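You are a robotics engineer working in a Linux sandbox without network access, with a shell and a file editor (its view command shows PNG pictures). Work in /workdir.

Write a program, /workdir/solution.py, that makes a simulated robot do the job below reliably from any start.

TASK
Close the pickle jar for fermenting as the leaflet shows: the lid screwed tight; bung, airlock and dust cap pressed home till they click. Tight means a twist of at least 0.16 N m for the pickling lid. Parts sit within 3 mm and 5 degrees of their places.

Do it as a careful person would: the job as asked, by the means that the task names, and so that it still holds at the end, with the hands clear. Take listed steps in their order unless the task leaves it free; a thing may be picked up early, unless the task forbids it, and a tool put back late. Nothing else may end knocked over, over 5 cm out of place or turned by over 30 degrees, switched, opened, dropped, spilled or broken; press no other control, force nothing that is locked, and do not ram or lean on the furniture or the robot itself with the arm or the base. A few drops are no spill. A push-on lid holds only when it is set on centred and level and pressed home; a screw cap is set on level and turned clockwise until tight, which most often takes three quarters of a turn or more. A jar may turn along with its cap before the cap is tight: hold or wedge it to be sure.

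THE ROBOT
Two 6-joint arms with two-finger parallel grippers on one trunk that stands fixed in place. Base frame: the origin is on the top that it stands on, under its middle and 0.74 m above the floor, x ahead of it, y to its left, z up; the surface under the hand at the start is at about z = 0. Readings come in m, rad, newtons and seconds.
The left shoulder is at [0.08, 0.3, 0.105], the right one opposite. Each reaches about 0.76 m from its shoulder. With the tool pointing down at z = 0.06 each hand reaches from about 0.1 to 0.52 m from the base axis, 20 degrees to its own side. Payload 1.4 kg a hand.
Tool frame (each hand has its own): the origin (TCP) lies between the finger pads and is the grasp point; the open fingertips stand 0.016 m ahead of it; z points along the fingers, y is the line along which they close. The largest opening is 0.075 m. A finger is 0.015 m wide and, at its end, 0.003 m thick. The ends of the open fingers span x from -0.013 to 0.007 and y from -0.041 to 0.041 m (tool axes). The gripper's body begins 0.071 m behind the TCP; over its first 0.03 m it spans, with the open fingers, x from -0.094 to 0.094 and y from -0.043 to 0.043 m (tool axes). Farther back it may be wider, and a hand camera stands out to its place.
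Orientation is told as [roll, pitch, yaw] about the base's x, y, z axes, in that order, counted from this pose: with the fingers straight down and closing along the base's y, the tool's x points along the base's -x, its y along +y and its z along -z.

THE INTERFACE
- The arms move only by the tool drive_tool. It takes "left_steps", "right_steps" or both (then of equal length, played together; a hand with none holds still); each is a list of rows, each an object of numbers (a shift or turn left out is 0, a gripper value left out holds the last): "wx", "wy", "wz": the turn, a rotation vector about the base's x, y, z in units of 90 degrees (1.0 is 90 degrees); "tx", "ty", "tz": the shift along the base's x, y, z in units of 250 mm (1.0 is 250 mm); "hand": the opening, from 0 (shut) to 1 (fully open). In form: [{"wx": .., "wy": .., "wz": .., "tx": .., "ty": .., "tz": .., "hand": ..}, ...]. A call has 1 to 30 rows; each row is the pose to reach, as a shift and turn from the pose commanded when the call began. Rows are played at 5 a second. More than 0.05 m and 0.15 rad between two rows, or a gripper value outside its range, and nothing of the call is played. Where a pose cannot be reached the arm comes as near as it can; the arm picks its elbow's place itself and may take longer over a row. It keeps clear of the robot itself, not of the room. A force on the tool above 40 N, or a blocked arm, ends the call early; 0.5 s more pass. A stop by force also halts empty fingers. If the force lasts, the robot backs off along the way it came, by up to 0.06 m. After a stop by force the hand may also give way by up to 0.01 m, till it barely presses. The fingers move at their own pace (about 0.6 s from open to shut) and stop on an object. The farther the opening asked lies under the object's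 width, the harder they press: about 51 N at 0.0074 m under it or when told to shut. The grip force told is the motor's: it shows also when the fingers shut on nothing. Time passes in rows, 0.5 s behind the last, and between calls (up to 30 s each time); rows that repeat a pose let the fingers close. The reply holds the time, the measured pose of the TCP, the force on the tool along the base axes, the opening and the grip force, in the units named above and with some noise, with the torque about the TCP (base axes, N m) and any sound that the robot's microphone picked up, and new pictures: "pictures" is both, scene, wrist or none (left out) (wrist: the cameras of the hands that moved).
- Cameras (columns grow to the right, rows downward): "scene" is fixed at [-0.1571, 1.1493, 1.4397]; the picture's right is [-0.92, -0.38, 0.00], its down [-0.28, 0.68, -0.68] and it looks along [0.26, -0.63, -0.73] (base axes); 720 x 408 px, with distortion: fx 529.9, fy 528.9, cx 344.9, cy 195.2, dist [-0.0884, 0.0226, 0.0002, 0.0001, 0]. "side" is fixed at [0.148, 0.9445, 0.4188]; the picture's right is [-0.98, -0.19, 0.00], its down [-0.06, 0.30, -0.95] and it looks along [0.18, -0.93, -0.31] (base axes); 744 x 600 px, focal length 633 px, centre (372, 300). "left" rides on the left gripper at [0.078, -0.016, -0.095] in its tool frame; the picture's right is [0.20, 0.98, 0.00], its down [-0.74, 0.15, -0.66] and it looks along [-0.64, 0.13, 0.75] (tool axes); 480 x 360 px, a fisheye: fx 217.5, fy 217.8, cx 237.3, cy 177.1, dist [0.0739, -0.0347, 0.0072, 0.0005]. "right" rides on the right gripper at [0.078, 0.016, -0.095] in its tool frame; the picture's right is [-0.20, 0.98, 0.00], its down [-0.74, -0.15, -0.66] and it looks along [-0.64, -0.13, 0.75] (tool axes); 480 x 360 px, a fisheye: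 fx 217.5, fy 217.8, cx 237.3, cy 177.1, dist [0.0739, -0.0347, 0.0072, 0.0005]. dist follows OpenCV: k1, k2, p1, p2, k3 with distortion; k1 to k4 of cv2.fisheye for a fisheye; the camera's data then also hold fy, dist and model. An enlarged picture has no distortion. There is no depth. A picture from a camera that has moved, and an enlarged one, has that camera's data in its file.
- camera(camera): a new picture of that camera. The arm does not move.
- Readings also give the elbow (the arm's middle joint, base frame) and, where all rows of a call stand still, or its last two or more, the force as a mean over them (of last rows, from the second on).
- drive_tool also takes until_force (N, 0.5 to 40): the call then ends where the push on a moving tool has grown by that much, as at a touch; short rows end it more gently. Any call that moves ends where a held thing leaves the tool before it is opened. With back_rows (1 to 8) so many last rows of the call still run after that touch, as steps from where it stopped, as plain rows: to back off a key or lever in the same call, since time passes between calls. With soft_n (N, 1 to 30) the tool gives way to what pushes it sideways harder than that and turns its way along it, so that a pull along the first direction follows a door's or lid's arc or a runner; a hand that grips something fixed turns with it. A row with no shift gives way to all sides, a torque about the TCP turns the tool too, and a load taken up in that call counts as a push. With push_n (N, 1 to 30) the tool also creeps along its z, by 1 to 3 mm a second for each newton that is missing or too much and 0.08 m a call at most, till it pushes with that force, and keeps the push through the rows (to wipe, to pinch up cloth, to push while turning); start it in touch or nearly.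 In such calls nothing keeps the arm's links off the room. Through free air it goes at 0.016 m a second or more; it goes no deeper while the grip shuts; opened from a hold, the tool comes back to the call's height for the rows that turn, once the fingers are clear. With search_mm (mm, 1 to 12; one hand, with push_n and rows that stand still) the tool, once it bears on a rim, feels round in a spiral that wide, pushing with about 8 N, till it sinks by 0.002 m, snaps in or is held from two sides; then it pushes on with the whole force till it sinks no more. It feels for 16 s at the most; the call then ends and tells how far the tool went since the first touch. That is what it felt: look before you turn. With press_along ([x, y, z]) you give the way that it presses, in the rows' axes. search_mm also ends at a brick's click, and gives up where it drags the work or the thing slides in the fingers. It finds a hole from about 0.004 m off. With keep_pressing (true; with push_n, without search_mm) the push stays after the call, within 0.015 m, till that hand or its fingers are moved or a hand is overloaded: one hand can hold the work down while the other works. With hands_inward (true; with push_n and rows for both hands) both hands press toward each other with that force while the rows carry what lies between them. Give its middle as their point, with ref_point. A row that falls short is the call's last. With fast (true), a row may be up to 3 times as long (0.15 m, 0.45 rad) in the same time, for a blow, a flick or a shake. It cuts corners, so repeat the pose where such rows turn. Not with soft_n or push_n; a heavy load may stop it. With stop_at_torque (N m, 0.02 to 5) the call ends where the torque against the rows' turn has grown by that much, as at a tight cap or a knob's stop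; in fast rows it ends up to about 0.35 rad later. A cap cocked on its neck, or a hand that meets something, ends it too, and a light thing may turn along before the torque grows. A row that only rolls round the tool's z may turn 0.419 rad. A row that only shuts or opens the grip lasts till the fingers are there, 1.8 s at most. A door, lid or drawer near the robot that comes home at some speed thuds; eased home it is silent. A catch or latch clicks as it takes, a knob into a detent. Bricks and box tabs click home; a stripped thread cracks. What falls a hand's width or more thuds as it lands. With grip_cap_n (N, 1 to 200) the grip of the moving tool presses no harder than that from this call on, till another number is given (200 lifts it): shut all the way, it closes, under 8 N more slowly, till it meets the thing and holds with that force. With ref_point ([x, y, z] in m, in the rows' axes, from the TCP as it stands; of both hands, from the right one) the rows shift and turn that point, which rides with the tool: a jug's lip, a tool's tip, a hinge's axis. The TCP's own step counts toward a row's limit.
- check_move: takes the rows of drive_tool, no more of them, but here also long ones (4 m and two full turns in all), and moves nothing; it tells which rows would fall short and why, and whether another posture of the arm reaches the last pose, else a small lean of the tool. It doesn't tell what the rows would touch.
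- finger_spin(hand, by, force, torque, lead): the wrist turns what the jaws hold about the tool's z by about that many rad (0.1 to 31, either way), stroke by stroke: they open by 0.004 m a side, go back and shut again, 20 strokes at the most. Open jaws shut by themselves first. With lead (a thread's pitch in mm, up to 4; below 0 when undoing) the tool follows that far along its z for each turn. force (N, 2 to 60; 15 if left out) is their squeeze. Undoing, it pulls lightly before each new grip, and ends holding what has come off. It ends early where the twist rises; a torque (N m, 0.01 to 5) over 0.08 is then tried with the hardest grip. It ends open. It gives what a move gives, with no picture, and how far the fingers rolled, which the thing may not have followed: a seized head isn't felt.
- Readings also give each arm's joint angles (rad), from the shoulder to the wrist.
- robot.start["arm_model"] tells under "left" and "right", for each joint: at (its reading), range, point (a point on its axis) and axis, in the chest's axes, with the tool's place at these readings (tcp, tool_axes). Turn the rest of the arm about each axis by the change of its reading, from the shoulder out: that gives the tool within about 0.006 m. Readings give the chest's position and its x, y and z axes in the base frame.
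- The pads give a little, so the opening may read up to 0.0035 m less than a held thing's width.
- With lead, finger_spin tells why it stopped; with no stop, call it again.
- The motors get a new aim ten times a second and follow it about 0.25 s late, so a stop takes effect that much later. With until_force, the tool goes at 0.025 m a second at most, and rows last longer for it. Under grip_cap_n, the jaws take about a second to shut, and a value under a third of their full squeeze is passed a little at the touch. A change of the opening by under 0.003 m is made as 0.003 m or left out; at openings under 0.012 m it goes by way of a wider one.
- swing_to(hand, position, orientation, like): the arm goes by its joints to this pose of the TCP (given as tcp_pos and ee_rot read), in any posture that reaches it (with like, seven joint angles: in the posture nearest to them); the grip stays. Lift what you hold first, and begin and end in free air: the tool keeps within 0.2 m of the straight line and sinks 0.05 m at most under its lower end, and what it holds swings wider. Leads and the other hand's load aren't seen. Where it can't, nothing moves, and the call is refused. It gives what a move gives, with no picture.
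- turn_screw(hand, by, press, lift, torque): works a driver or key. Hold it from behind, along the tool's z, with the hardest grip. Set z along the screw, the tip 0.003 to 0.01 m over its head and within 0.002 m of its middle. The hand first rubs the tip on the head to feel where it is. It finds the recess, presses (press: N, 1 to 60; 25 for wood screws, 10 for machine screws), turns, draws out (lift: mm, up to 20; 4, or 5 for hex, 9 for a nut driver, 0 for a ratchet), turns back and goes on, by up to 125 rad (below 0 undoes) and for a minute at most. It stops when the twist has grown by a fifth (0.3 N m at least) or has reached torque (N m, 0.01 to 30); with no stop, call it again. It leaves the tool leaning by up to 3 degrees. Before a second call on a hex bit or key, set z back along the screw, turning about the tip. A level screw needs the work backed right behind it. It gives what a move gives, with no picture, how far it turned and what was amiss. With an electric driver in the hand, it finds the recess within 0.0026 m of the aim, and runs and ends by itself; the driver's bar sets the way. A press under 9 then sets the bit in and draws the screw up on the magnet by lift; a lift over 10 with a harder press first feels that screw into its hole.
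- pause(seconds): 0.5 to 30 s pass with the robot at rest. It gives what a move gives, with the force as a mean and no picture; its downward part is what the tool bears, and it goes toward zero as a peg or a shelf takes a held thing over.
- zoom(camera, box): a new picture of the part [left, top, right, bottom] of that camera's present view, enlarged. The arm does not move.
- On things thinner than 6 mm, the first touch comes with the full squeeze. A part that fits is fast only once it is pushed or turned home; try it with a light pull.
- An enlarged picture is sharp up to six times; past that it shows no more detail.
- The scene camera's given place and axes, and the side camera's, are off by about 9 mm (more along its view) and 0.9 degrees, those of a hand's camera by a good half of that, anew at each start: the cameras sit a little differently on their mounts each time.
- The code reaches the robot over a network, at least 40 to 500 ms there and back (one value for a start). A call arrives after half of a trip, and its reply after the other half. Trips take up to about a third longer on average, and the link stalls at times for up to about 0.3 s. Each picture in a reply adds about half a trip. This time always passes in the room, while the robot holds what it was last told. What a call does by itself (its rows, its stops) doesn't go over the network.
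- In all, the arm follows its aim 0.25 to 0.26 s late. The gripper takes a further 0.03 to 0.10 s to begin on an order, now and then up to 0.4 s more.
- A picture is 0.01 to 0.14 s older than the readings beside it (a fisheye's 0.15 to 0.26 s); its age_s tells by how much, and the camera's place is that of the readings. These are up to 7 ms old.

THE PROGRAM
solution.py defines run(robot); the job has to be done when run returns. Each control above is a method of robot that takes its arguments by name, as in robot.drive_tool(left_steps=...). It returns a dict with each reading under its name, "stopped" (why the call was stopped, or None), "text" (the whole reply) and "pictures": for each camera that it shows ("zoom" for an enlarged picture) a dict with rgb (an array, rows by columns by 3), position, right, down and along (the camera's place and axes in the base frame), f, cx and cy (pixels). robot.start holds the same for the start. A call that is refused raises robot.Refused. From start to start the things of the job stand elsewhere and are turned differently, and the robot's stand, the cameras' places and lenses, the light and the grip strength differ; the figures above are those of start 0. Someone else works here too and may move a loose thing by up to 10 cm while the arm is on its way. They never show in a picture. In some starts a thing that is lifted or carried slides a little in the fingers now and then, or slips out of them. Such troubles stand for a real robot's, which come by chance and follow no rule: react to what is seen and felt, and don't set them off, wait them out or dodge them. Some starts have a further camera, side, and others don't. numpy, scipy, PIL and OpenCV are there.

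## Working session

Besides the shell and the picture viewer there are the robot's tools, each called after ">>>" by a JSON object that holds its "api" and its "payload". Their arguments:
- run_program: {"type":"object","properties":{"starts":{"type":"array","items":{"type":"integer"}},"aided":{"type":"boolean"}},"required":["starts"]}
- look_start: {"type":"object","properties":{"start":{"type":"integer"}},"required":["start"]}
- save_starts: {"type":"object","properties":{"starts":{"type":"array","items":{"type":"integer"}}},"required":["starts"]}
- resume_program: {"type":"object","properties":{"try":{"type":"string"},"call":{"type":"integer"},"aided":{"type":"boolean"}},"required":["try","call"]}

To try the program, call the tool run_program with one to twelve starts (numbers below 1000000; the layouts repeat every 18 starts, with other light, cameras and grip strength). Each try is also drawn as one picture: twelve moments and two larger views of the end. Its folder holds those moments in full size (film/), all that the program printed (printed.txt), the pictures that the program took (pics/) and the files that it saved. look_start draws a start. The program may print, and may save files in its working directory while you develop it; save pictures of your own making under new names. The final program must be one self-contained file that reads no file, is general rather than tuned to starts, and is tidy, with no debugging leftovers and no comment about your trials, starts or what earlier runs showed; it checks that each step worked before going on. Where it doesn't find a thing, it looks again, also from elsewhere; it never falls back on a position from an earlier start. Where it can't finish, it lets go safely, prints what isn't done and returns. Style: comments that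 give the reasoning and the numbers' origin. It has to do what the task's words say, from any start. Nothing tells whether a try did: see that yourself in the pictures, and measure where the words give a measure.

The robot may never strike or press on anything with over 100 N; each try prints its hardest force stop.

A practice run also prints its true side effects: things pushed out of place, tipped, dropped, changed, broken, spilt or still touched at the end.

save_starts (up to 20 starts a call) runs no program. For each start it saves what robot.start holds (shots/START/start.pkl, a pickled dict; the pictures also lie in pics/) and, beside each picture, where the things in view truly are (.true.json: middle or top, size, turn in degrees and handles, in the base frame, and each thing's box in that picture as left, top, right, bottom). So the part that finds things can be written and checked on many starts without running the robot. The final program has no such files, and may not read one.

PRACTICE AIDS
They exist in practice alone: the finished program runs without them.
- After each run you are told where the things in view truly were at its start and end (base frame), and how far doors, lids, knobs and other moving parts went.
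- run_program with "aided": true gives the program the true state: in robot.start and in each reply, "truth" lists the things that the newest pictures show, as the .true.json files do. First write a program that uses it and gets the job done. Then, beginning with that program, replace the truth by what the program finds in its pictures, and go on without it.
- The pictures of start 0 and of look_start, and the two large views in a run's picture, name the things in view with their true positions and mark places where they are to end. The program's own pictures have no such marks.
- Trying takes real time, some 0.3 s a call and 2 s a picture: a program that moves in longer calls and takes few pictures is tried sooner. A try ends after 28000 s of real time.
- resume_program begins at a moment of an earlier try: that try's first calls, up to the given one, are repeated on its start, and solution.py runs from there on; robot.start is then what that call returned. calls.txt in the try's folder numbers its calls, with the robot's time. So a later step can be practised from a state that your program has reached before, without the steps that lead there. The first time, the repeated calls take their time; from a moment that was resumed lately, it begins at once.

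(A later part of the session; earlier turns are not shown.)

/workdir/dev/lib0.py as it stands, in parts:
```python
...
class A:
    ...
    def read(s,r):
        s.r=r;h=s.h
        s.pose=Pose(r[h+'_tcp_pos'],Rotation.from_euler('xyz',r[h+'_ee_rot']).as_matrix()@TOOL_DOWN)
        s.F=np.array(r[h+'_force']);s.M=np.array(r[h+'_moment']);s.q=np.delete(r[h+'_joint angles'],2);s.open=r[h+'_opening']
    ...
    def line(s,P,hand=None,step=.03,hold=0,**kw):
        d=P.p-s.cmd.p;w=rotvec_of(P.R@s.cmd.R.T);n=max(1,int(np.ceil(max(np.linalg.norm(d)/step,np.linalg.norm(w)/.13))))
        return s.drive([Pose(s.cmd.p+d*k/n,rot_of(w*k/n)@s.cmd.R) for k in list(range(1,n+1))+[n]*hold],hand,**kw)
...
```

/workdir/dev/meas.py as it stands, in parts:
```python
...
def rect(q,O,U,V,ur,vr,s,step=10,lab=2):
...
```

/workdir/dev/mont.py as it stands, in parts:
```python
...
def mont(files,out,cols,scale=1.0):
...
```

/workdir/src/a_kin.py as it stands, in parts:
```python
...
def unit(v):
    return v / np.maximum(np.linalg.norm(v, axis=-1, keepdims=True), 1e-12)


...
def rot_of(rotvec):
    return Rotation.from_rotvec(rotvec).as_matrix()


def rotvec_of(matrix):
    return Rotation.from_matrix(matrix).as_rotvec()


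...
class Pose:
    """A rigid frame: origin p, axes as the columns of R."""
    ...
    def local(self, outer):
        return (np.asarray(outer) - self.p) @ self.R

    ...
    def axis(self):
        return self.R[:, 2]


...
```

View /workdir/dev/m1.png

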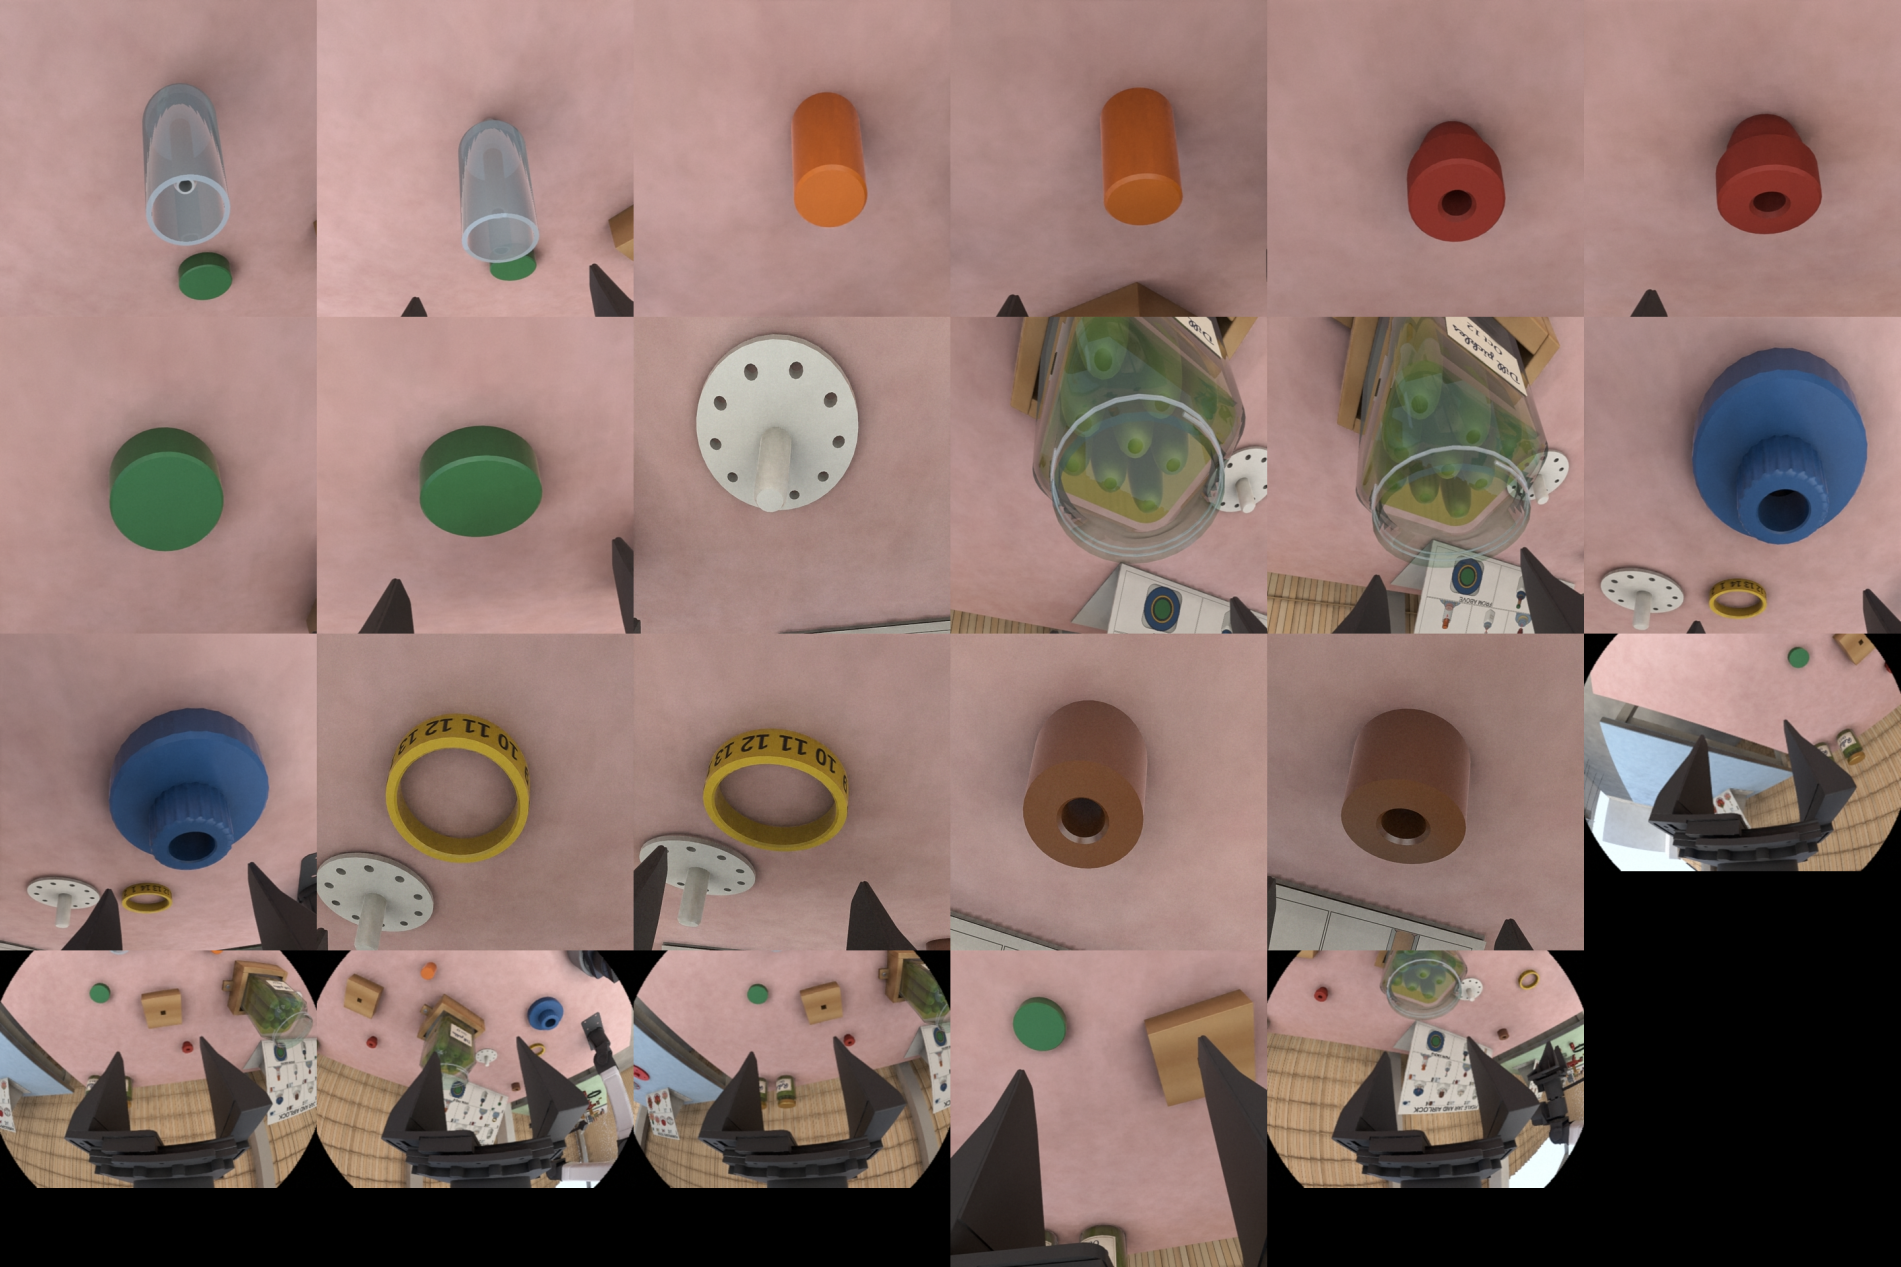

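```bash
cd /workdir; cat > dev/v1.py <<'E'
import cv2,sys,numpy as np
sys.path.insert(0,'dev');from mont import mont
ims=[]
for n in ('bung0','weight0','jar0'):
    for s in (0,4,9):
        im=cv2.imread(f'runs/005_start{s}/{n}_zoom.png')
        if im is None: im=np.zeros((480,480,3),'u1')
        if n!='jar0':
            hsv=cv2.cvtColor(im,cv2.COLOR_BGR2HSV);m=((hsv[...,1]>110)&((hsv[...,0]<15)|(hsv[...,0]>170))).astype('u1');ys,xs=np.nonzero(m)
            c=(np.median(xs),np.median(ys)) if len(xs) else (240,240)
            im=cv2.getRectSubPix(im,(300,300),c)
        im=cv2.resize(im,(630,630),interpolation=cv2.INTER_CUBIC)
        ims.append((255*(im/255.)**.75).astype('u1'))
mont(ims,'dev/m1.png',3)
E
python3 dev/v1.py
```

```text
(no output)
```

View /workdir/dev/m1.png

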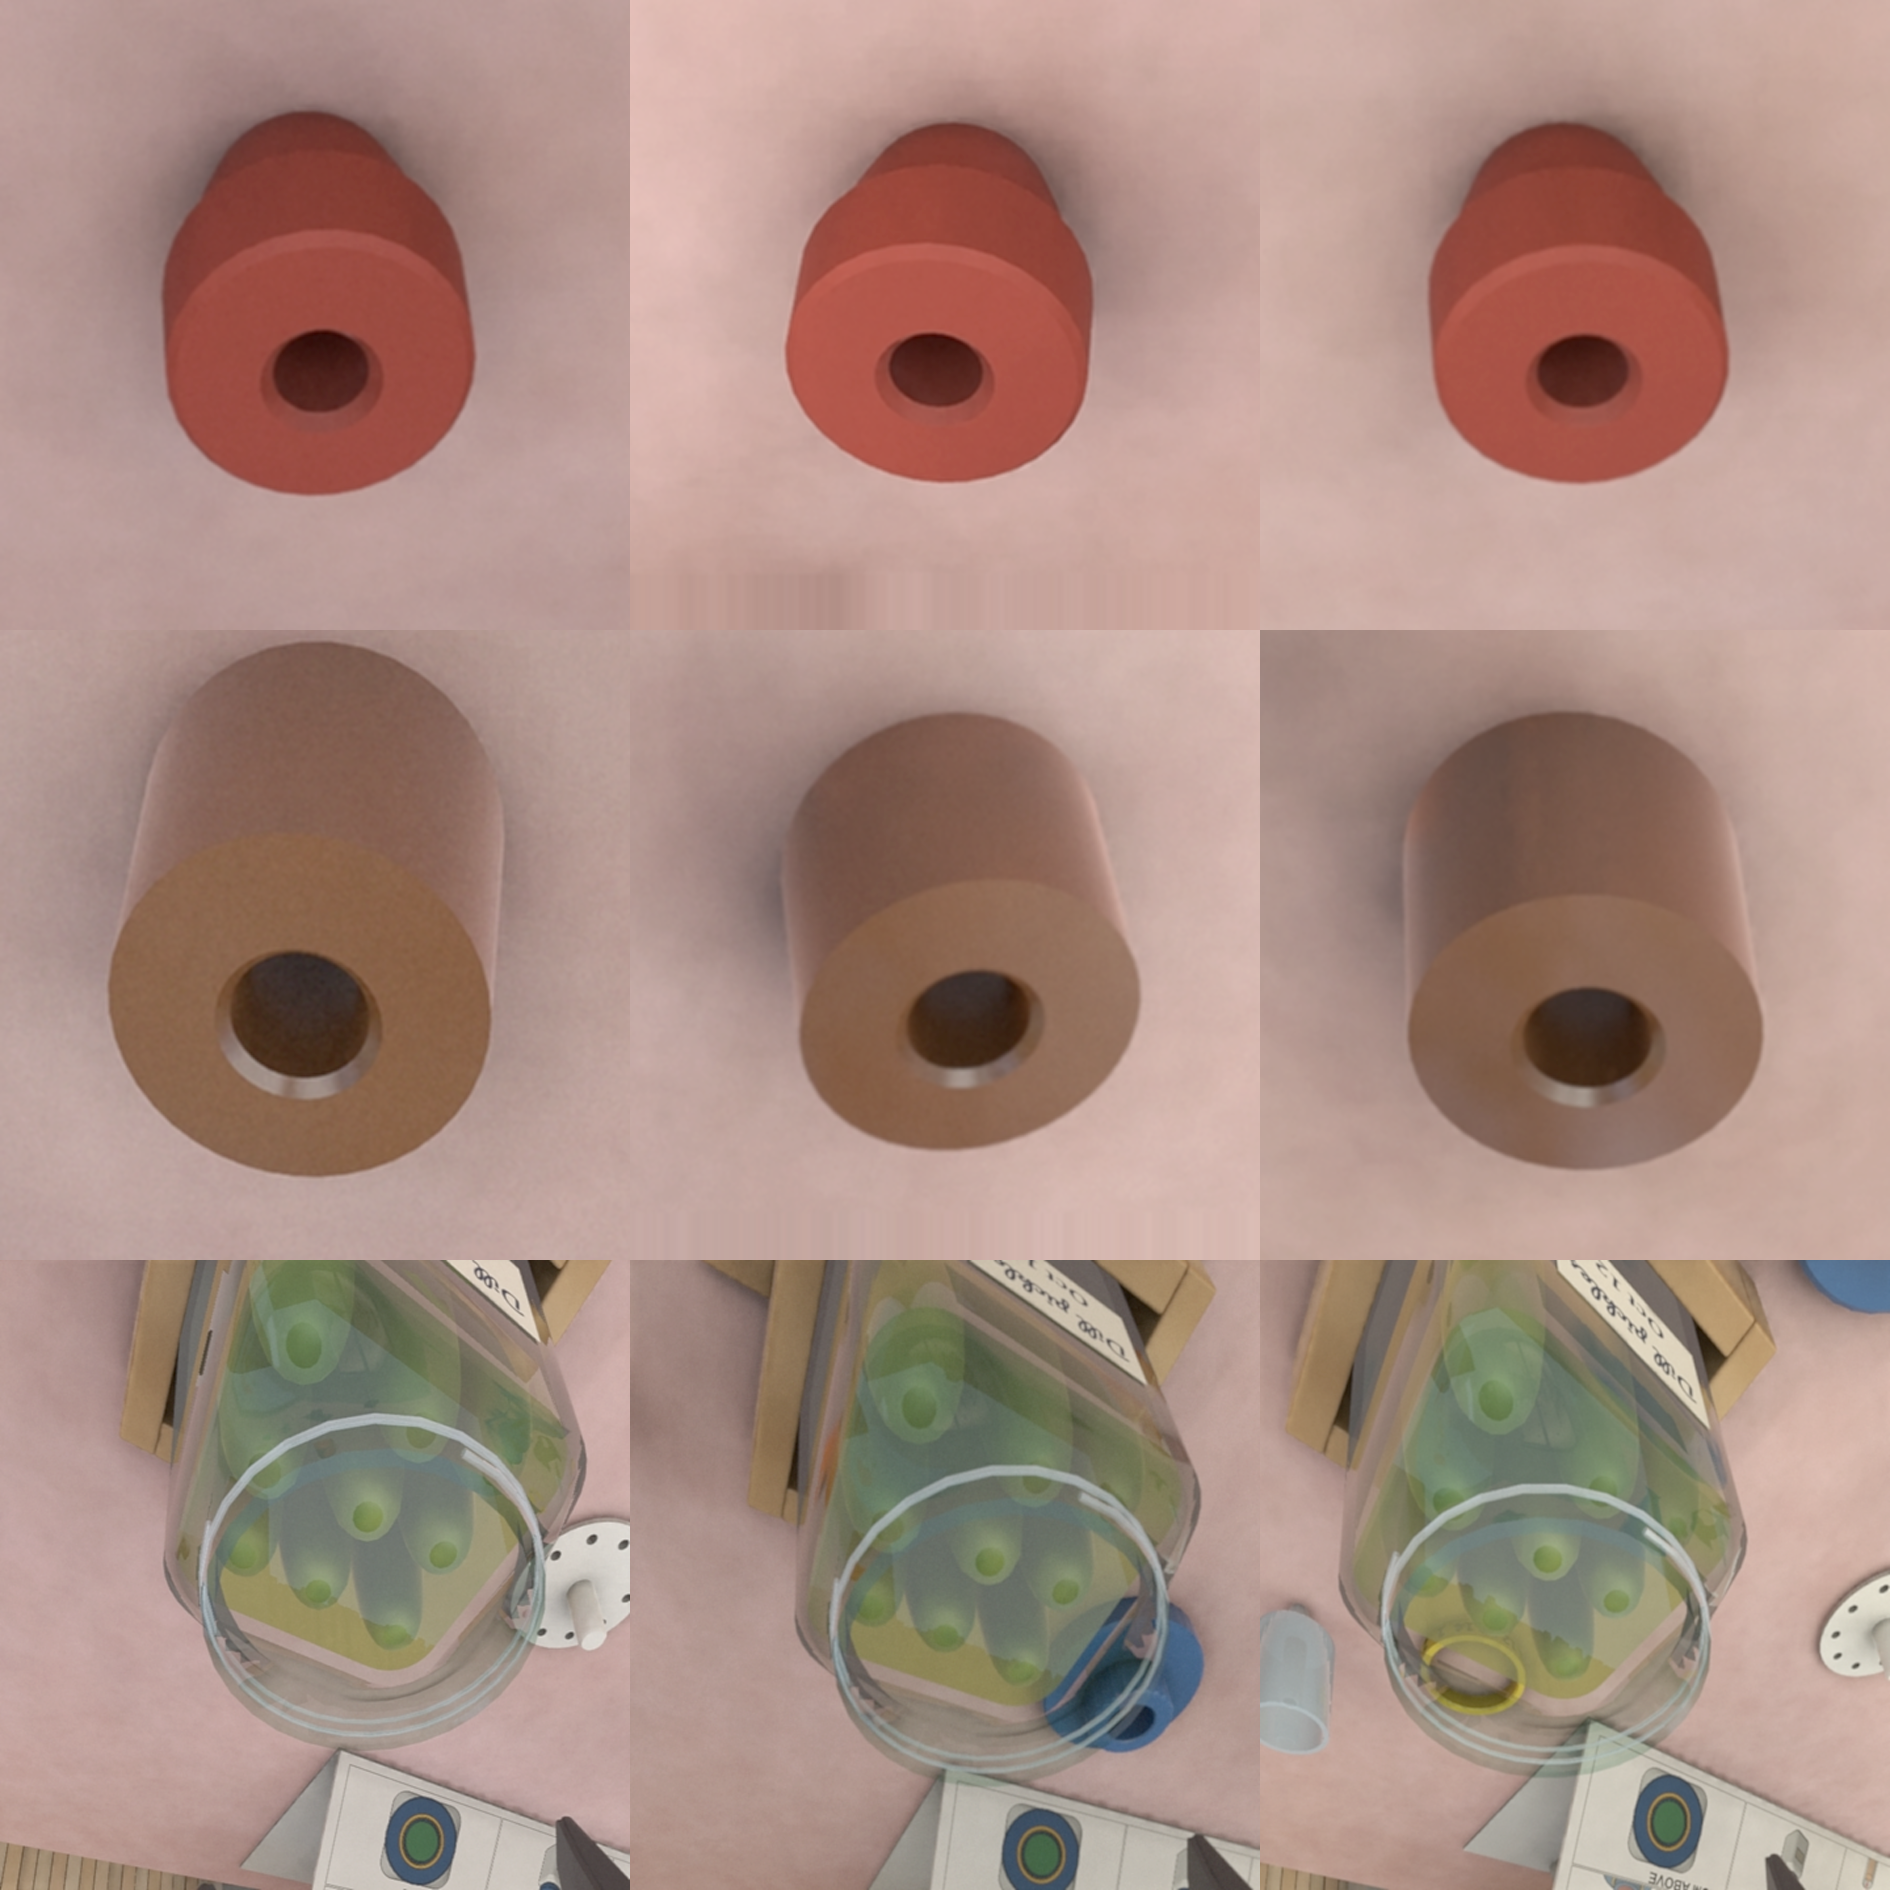

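```bash
cd /workdir; cat > dev/v2.py <<'E'
import cv2,sys,numpy as np,pickle
sys.path.insert(0,'dev');from mont import mont;from meas import rect
ims=[]
for n,f,w,s in (('pickling_lid','pickling_lid',55,5.7),('rubber_bung','rubber_bung',26,12),('airlock','airlock',48,6.5),('pressing_disc','pressing_disc',42,7.5),('pickle_jar','pickle_jar',95,3.3),('dust_cap','dust_cap',26,12)):
    q,t=pickle.load(open(f'runs/003_start0/side_{n}.pkl','rb'))
    c=np.array(t['centre']);d=c-q['position'];D=np.linalg.norm(d);d[2]=0;d/=np.linalg.norm(d);U=np.cross(d,[0,0,1])
    # take out the camera's mount error, about (-2.3,-6.3) px in the plain picture
    q=dict(q);q['cx']+=-2.3*q['f']/633.4;q['cy']+=-6.3*q['f']/633.4
    ims.append(rect(q,c*[1,1,0],U,np.array([0,0,1.]),(-w,w),(c[2]*1e3-w,c[2]*1e3+w),s,step=5 if w<60 else 10))
mont(ims,'dev/m1.png',3)
E
python3 dev/v2.py
```

```text
(no output)
```

View /workdir/dev/m1.png

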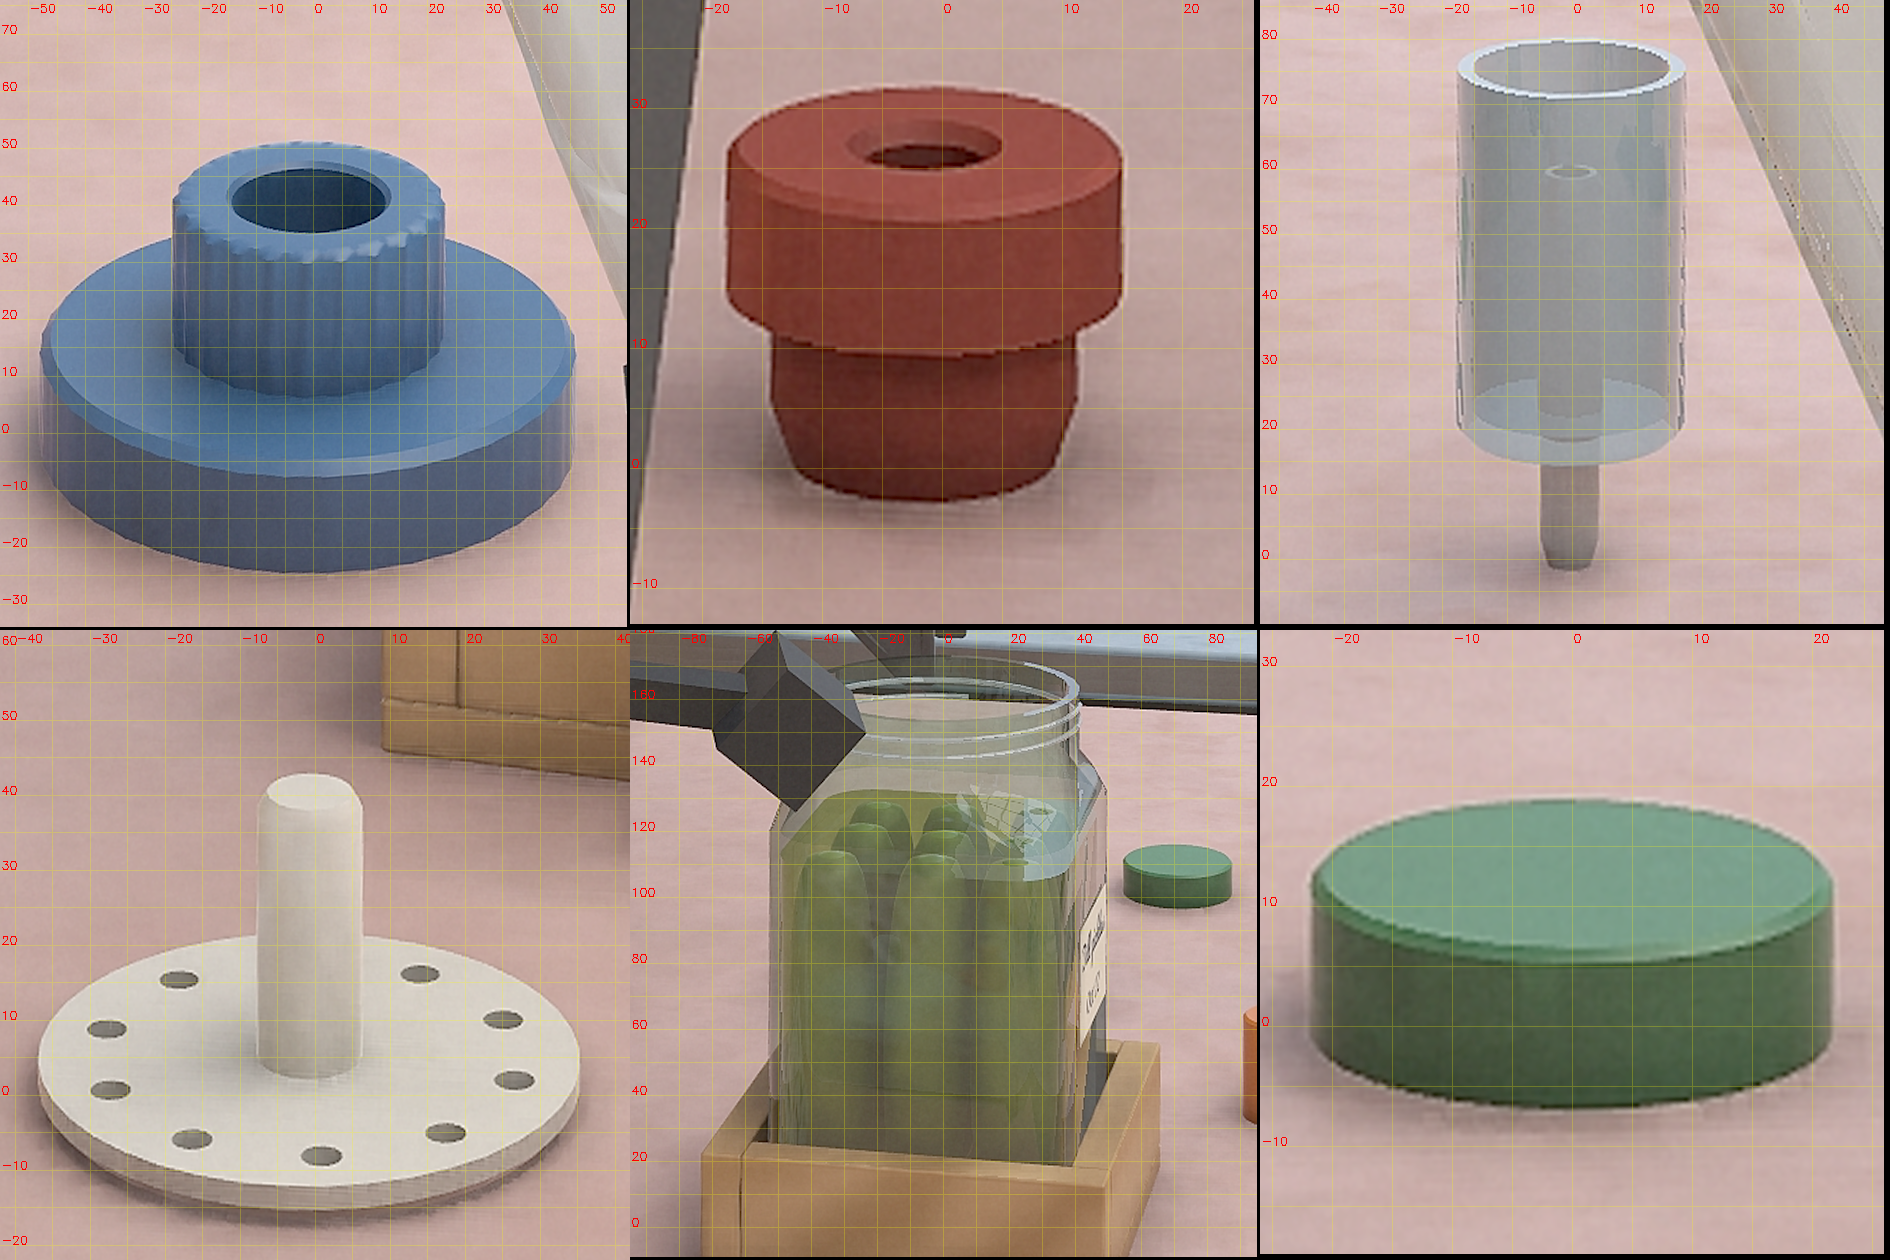

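```bash
cd /workdir; cat > src/c_see.py <<'E'
# --------------------------------------------------------------------------------------
# Pictures
# --------------------------------------------------------------------------------------

class View:
    """One picture with its lens. Points are given in the camera's axes (right, down, along)."""

    def __init__(self, picture):
        self.rgb = picture["rgb"].astype(np.float32)
        self.size = np.array(self.rgb.shape[1::-1])
        axes = np.column_stack([picture["right"], picture["down"], picture["along"]])
        self.told = Pose(picture["position"], rot_of(rotvec_of(axes)))
        self.focal = np.array([picture["f"], picture.get("fy", picture["f"])])
        self.centre = np.array([picture["cx"], picture["cy"]]) - 0.5    # told from the pixel's corner
        self.model, self.dist = picture.get("model"), picture.get("dist")
        self.smooth = cv2.GaussianBlur(self.rgb, (0, 0), 0.7)

    def _radius(self, angle):
        """Distance from the centre, in focal lengths, of a ray `angle` off the axis."""
        if self.model == "fisheye":
            return angle * np.polyval([*self.dist[3::-1], 1], angle ** 2)
        r = np.tan(np.minimum(angle, 1.5))
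        if self.model is None:
            return r
        return r * np.polyval([self.dist[1], self.dist[0], 1], np.minimum(r, 1.3) ** 2)

    def project(self, points):
        off = np.maximum(np.linalg.norm(points[..., :2], axis=-1, keepdims=True), 1e-9)
        return points[..., :2] / off * self._radius(np.arctan2(off, points[..., 2:])) * self.focal + self.centre

    def rays(self, pixels):
        flat = (np.asarray(pixels, float) - self.centre) / self.focal
        angles = np.linspace(0, 1.45, 3000)
        angle = np.interp(np.linalg.norm(flat, axis=-1, keepdims=True), self._radius(angles), angles)
        return np.concatenate([unit(flat) * np.sin(angle), np.cos(angle)], axis=-1)

    def shows(self, pixels, margin=0):
        inside = np.all((pixels >= margin) & (pixels <= self.size - 1 - margin), axis=-1)
        if self.model == "fisheye":     # its corners are black
            inside &= np.linalg.norm(pixels - self.centre, axis=-1) < 0.495 * self.size[0] - margin
        return inside


def sample(image, pixels):
    pixels = pixels.astype(np.float32)
    return cv2.remap(image, pixels[..., 0], pixels[..., 1], cv2.INTER_LINEAR, borderMode=cv2.BORDER_REPLICATE)


def tint(rgb):
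    """Log of red and of blue over green: light and shade cancel, and a colour cast only shifts it."""
    log = np.log(rgb + 6.0)     # the 6 keeps the grain in dark pixels small
    return log[..., ::2] - log[..., 1:2]


# --------------------------------------------------------------------------------------
# Models: the edges that a thing shows to a camera
# --------------------------------------------------------------------------------------

RIM, CREASE, LINE = 0, 1, 2     # against the background; within the outline; a bright thin line


class Edges:
    """Sample points on a model's edges, with their direction and the side that is outward."""

    def __init__(self, points, along, outward, kind, label):
        self.points, self.along, self.outward = points, along, outward
        self.kind = np.broadcast_to(kind, len(points))
        self.label = np.broadcast_to(label, len(points))

    def _fields(self):
        return self.points, self.along, self.outward, self.kind, self.label

    def __getitem__(self, which):
        return Edges(*(field[which] for field in self._fields()))

    def placed(self, pose):
        return Edges(pose.out(self.points), self.along @ pose.R.T, self.outward @ pose.R.T, self.kind, self.label)

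    @staticmethod
    def joined(many):
        return Edges(*map(np.concatenate, zip(*(edges._fields() for edges in many))))


class Lathe:
    """A round part. Its profile (radius, height in mm) runs outward below, up outside, inward on top."""

    def __init__(self, name, profile):
        self.name = name
        self.profile = MM * np.array(profile, float)
        self.radius, self.height = self.profile.max(axis=0)
        self.middle = UP * self.height / 2

    def hits(self, points, directions):
        """Signed distances along rays to the surface, nan where a face is missed."""
        (r0, z0), (dr, dz) = self.profile.T, (np.roll(self.profile, -1, axis=0) - self.profile).T
        flat = np.abs(dz) < 1e-7
        slope = dr / np.where(flat, 1, dz)
        pz, vz = points[:, 2:], directions[:, 2:]
        pp, pv, vv = ((u[:, :2] * v[:, :2]).sum(axis=1, keepdims=True)
                      for u, v in ((points, points), (points, directions), (directions, directions)))
        cone = r0 + (pz - z0) * slope
        a, b, c = vv - (vz * slope) ** 2, pv - cone * vz * slope, pp - cone ** 2
        with np.errstate(all="ignore"):
            root = np.sqrt(b * b - a * c)
            on_cone = np.stack([(-b - root) / a, (-b + root) / a])
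            share = (pz + on_cone * vz - z0) / dz
            on_cone[~((share >= 0) & (share <= 1)) | flat] = np.nan
            on_flat = (z0 - pz) / vz
            share = (np.sqrt(pp + 2 * pv * on_flat + vv * on_flat ** 2) - r0) / dr
            on_flat[~((share >= 0) & (share <= 1) & flat)] = np.nan
        return np.hstack([*on_cone, on_flat])

    def hides(self, points, eye):
        return (self.hits(points, unit(eye - points)) > 0).any(axis=1)

    def edges(self, eye, spacing=None):
        spacing = spacing or max(self.radius, self.height / 2) / 14
        run = np.roll(self.profile, -1, axis=0) - self.profile
        normals = unit(run[:, ::-1] * [1, -1])
        bearing, reach = np.arctan2(eye[1], eye[0]), np.hypot(*eye[:2])

        def around(turn, rz):
            return np.c_[rz[..., 0] * np.cos(turn), rz[..., 0] * np.sin(turn), rz[..., 1] + 0 * turn]

        found = []
        for i, corner in enumerate(self.profile):
            if corner[0] > 0:       # the circle that this corner of the profile makes
                turn = np.linspace(0, 2 * np.pi, max(12, int(2 * np.pi * corner[0] / spacing)), endpoint=False)
                points = around(turn, corner)
                before, after = (((eye - points) * around(turn, normals[k])).sum(axis=1) > 0 for k in (i - 1, i))
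                circle = Edges(points, around(turn + np.pi / 2, np.array([1.0, 0])),
                               around(turn, unit(normals[i - 1] + normals[i])), CREASE, self.name)
                sharp = normals[i - 1] @ normals[i] < 0.8
                found.append(circle[(before != after) | (before & after & sharp)])
            n_r, n_z = normals[i]
            cosine = (n_r * corner[0] - n_z * (eye[2] - corner[1])) / (n_r * reach + 1e-12)
            count = int(np.linalg.norm(run[i]) / spacing + 0.3)
            if abs(cosine) < 1 and count and n_r > 0:       # the two lines where the face turns away
                rz = corner + run[i] * ((np.arange(count) + 0.5) / count)[:, None]
                for sign in (-1, 1):
                    turn = np.full(count, bearing + sign * np.arccos(cosine))
                    found.append(Edges(around(turn, rz), around(turn, unit(run[i])), around(turn, normals[i]),
                                       CREASE, self.name))
        edges = Edges.joined(found)
        lifted = edges.points + 0.03 * MM * edges.outward       # so that a face doesn't hide its own edge
        hits = self.hits(lifted, unit(eye - lifted))
        edges.kind = np.where((hits < 0).any(axis=1), CREASE, RIM)
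        return edges[~(hits > 0).any(axis=1)]
E
cat > dev/col.py <<'E'
exec(open('dev/lib0.py').read());exec(open('src/c_see.py').read())
import glob
# tint statistics: table and parts
import matplotlib
E
python3 -c "import matplotlib; print(matplotlib.__version__)"; python3 -c "import numba" ; python3 -c "import torch"; python3 -c "import sklearn"; python3 -c "import mujoco"; python3 --version; free -g
```

```text
Python 3.13.15
               total        used        free      shared  buff/cache   available
Mem:               3           0           3           0           0           3
Swap:              0           0           0Traceback (most recent call last):
  File "<string>", line 1, in <module>
    import matplotlib; print(matplotlib.__version__)
    ^^^^^^^^^^^^^^^^^
ModuleNotFoundError: No module named 'matplotlib'
Traceback (most recent call last):
  File "<string>", line 1, in <module>
    import numba
ModuleNotFoundError: No module named 'numba'
Traceback (most recent call last):
  File "<string>", line 1, in <module>
    import torch
ModuleNotFoundError: No module named 'torch'
Traceback (most recent call last):
  File "<string>", line 1, in <module>
    import sklearn
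ModuleNotFoundError: No module named 'sklearn'
```

```bash
cd /workdir; cat > dev/col.py <<'E'
exec(open('dev/lib0.py').read());exec(open('src/c_see.py').read())
import glob,json
np.set_printoptions(precision=2)
S=230;plot=np.full((1000,1100,3),255,'u1')
def dot(t,c):
    for (a,b),cc in zip(t,c): cv2.circle(plot,(int(520+a*S),int(330-b*S)),1,[int(x) for x in cc[::-1]],-1)
for k in np.arange(-2,2.6,.5):
    cv2.line(plot,(int(520+k*S),0),(int(520+k*S),1000),(220,220,220));cv2.line(plot,(0,int(330+k*S)),(1100,int(330+k*S)),(220,220,220))
for n in ['disc','weight','lid','ring','bung','airlock','bell','cap']:
    for f in sorted(glob.glob(f'runs/005_*/{n}0_zoom.pkl')):
        d=pickle.load(open(f,'rb'));v=View(d['pic']);im=cv2.GaussianBlur(v.rgb,(0,0),1.5);t=tint(im);m=np.median(t.reshape(-1,2),0);t=t-m
        M=(np.linalg.norm(t,axis=2)>.18).astype('u1');M=cv2.erode(M,np.ones((7,7)))
        lab,k=ndimage.label(M);i=np.argmax(np.bincount(lab[120:360,120:360].ravel())[1:])+1;M=lab==i
        print(n,f[9:16],d['h'][0],'table',m,np.median(im.reshape(-1,3),0).round(),'a',np.percentile(t[M][:,0],[3,50,97]),'b',np.percentile(t[M][:,1],[3,50,97]),'lum',np.percentile(im[M].mean(1),[3,50,97])/np.median(im.mean(2)))
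        dot(t[M][::40],im[M][::40])
for s in range(18):
    st=pickle.load(open(f'shots/{s}/start.pkl','rb'));o=''
    for c,p in st['pictures'].items():
        v=View(p);t=tint(v.smooth);g=np.stack(np.meshgrid(np.arange(.1,.5,.01),np.arange(-.45,.35,.01),[0.]),-1).reshape(-1,3);px=v.project(v.told.local(g));px=px[v.shows(px,3)].astype(int)
        tt=t[px[:,1],px[:,0]];tt=tt[tt[:,0]>.12];o+=f'{c} {np.median(tt,0)} '
    if s%2: print(o)
v=View(pickle.load(open('runs/005_start0/survey_right2.pkl','rb'))['pic']);t=tint(v.smooth)-[.24,0];dot(t[::4,::4].reshape(-1,2),v.smooth[::4,::4].reshape(-1,3))
cv2.imwrite('dev/m1.png',plot[:800,100:1000])
E
python3 dev/col.py
```

```text
disc start0/ l table [ 0.19 -0.05] [169. 139. 134.] a [-0.19 -0.19 -0.18] b [-0.01 -0.    0.01] lum [1.07 1.3  1.37]
disc start4/ l table [ 0.23 -0.06] [225. 177. 166.] a [-0.2  -0.19 -0.18] b [-0.01 -0.    0.01] lum [1.09 1.27 1.29]
disc start9/ l table [ 0.22 -0.08] [192. 153. 142.] a [-0.19 -0.18 -0.18] b [-0.01 -0.    0.  ] lum [1.13 1.29 1.32]
weight start0/ l table [ 0.2  -0.05] [170. 139. 133.] a [0.17 0.19 0.29] b [-0.42 -0.29 -0.11] lum [0.19 0.52 0.55]
weight start4/ r table [ 0.2  -0.05] [182. 149. 142.] a [0.13 0.21 0.33] b [-0.47 -0.19 -0.11] lum [0.15 0.48 0.6 ]
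weight start9/ r table [ 0.2  -0.07] [179. 144. 133.] a [0.14 0.18 0.32] b [-0.48 -0.17 -0.11] lum [0.16 0.49 0.57]
lid start0/ r table [ 0.2  -0.02] [165. 134. 132.] a [-0.72 -0.58 -0.21] b [0.26 0.39 0.46] lum [0.2  0.55 0.72]
lid start4/ l table [ 0.23 -0.05] [189. 149. 141.] a [-0.73 -0.59 -0.22] b [0.26 0.4  0.44] lum [0.25 0.58 0.67]
lid start9/ r table [ 0.18 -0.07] [184. 150. 141.] a [-0.65 -0.54 -0.21] b [0.29 0.38 0.46] lum [0.23 0.56 0.76]
ring start0/ l table [ 0.2  -0.05] [155. 127. 119.] a [-0.04  0.04  0.07] b [-0.99 -0.88 -0.51] lum [0.38 0.68 0.94]
ring start4/ l table [ 0.24 -0.07] [213. 167. 154.] a [-0.04  0.04  0.07] b [-1.   -0.87 -0.53] lum [0.39 0.68 0.92]
ring start9/ l table [ 0.23 -0.07] [187. 147. 136.] a [-0.05  0.04  0.08] b [-1.03 -0.88 -0.57] lum [0.41 0.69 0.98]
bung start0/ r table [ 0.22 -0.03] [168. 133. 129.] a [0.6  0.68 0.73] b [-0.18 -0.13 -0.09] lum [0.18 0.52 0.55]
bung start4/ l table [ 0.24 -0.05] [205. 161. 152.] a [0.6  0.67 0.73] b [-0.17 -0.13 -0.1 ] lum [0.18 0.49 0.55]
bung start9/ r table [ 0.21 -0.07] [192. 155. 145.] a [0.6  0.67 0.72] b [-0.19 -0.14 -0.1 ] lum [0.18 0.51 0.54]
airlock start0/ r table [ 0.2  -0.02] [179. 144. 141.] a [-0.27 -0.21 -0.18] b [0.04 0.05 0.08] lum [0.78 0.84 1.09]
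airlock start4/ r table [ 0.2  -0.05] [183. 149. 142.] a [-0.3  -0.23 -0.19] b [0.05 0.07 0.09] lum [0.75 0.89 1.12]
airlock start9/ r table [ 0.21 -0.06] [168. 136. 126.] a [-0.28 -0.23 -0.19] b [0.04 0.06 0.08] lum [0.79 0.93 1.11]
bell start0/ r table [ 0.22 -0.03] [182. 144. 140.] a [0.33 0.39 0.45] b [-0.7  -0.64 -0.34] lum [0.54 0.65 0.79]
bell start9/ l table [ 0.22 -0.06] [170. 134. 126.] a [0.35 0.42 0.48] b [-0.7  -0.62 -0.36] lum [0.44 0.59 0.77]
cap start0/ r table [ 0.21 -0.03] [175. 141. 137.] a [-0.74 -0.73 -0.35] b [-0.37 -0.35 -0.27] lum [0.39 0.52 0.57]
cap start4/ r table [ 0.18 -0.05] [186. 152. 145.] a [-0.64 -0.59 -0.32] b [-0.36 -0.26 -0.24] lum [0.3  0.57 0.65]
cap start9/ l table [ 0.21 -0.07] [188. 151. 141.] a [-0.73 -0.7  -0.33] b [-0.35 -0.31 -0.25] lum [0.35 0.52 0.54]
scene [ 0.22 -0.11] right [ 0.22 -0.08] left [ 0.15 -0.06] side [ 0.19 -0.08] 
scene [ 0.23 -0.1 ] right [ 0.24 -0.07] left [ 0.22 -0.09] side [ 0.2 -0.1] 
scene [ 0.21 -0.05] right [ 0.26 -0.08] left [ 0.27 -0.1 ] side [ 0.23 -0.08] 
scene [ 0.18 -0.04] right [ 0.2  -0.04] left [ 0.2  -0.03] side [ 0.18 -0.05] 
scene [ 0.22 -0.07] right [ 0.21 -0.07] left [ 0.22 -0.08] side [ 0.19 -0.06] 
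scene [ 0.25 -0.06] right [ 0.24 -0.08] left [ 0.19 -0.07] side [ 0.16 -0.01] 
scene [ 0.18 -0.05] right [ 0.25 -0.1 ] left [ 0.25 -0.09] side [ 0.17 -0.04] 
scene [ 0.25 -0.09] right [ 0.23 -0.06] left [ 0.22 -0.05] side [ 0.23 -0.07] 
scene [ 0.23 -0.05] right [ 0.17 -0.02] left [ 0.23 -0.1 ] side [ 0.25 -0.09] 
```

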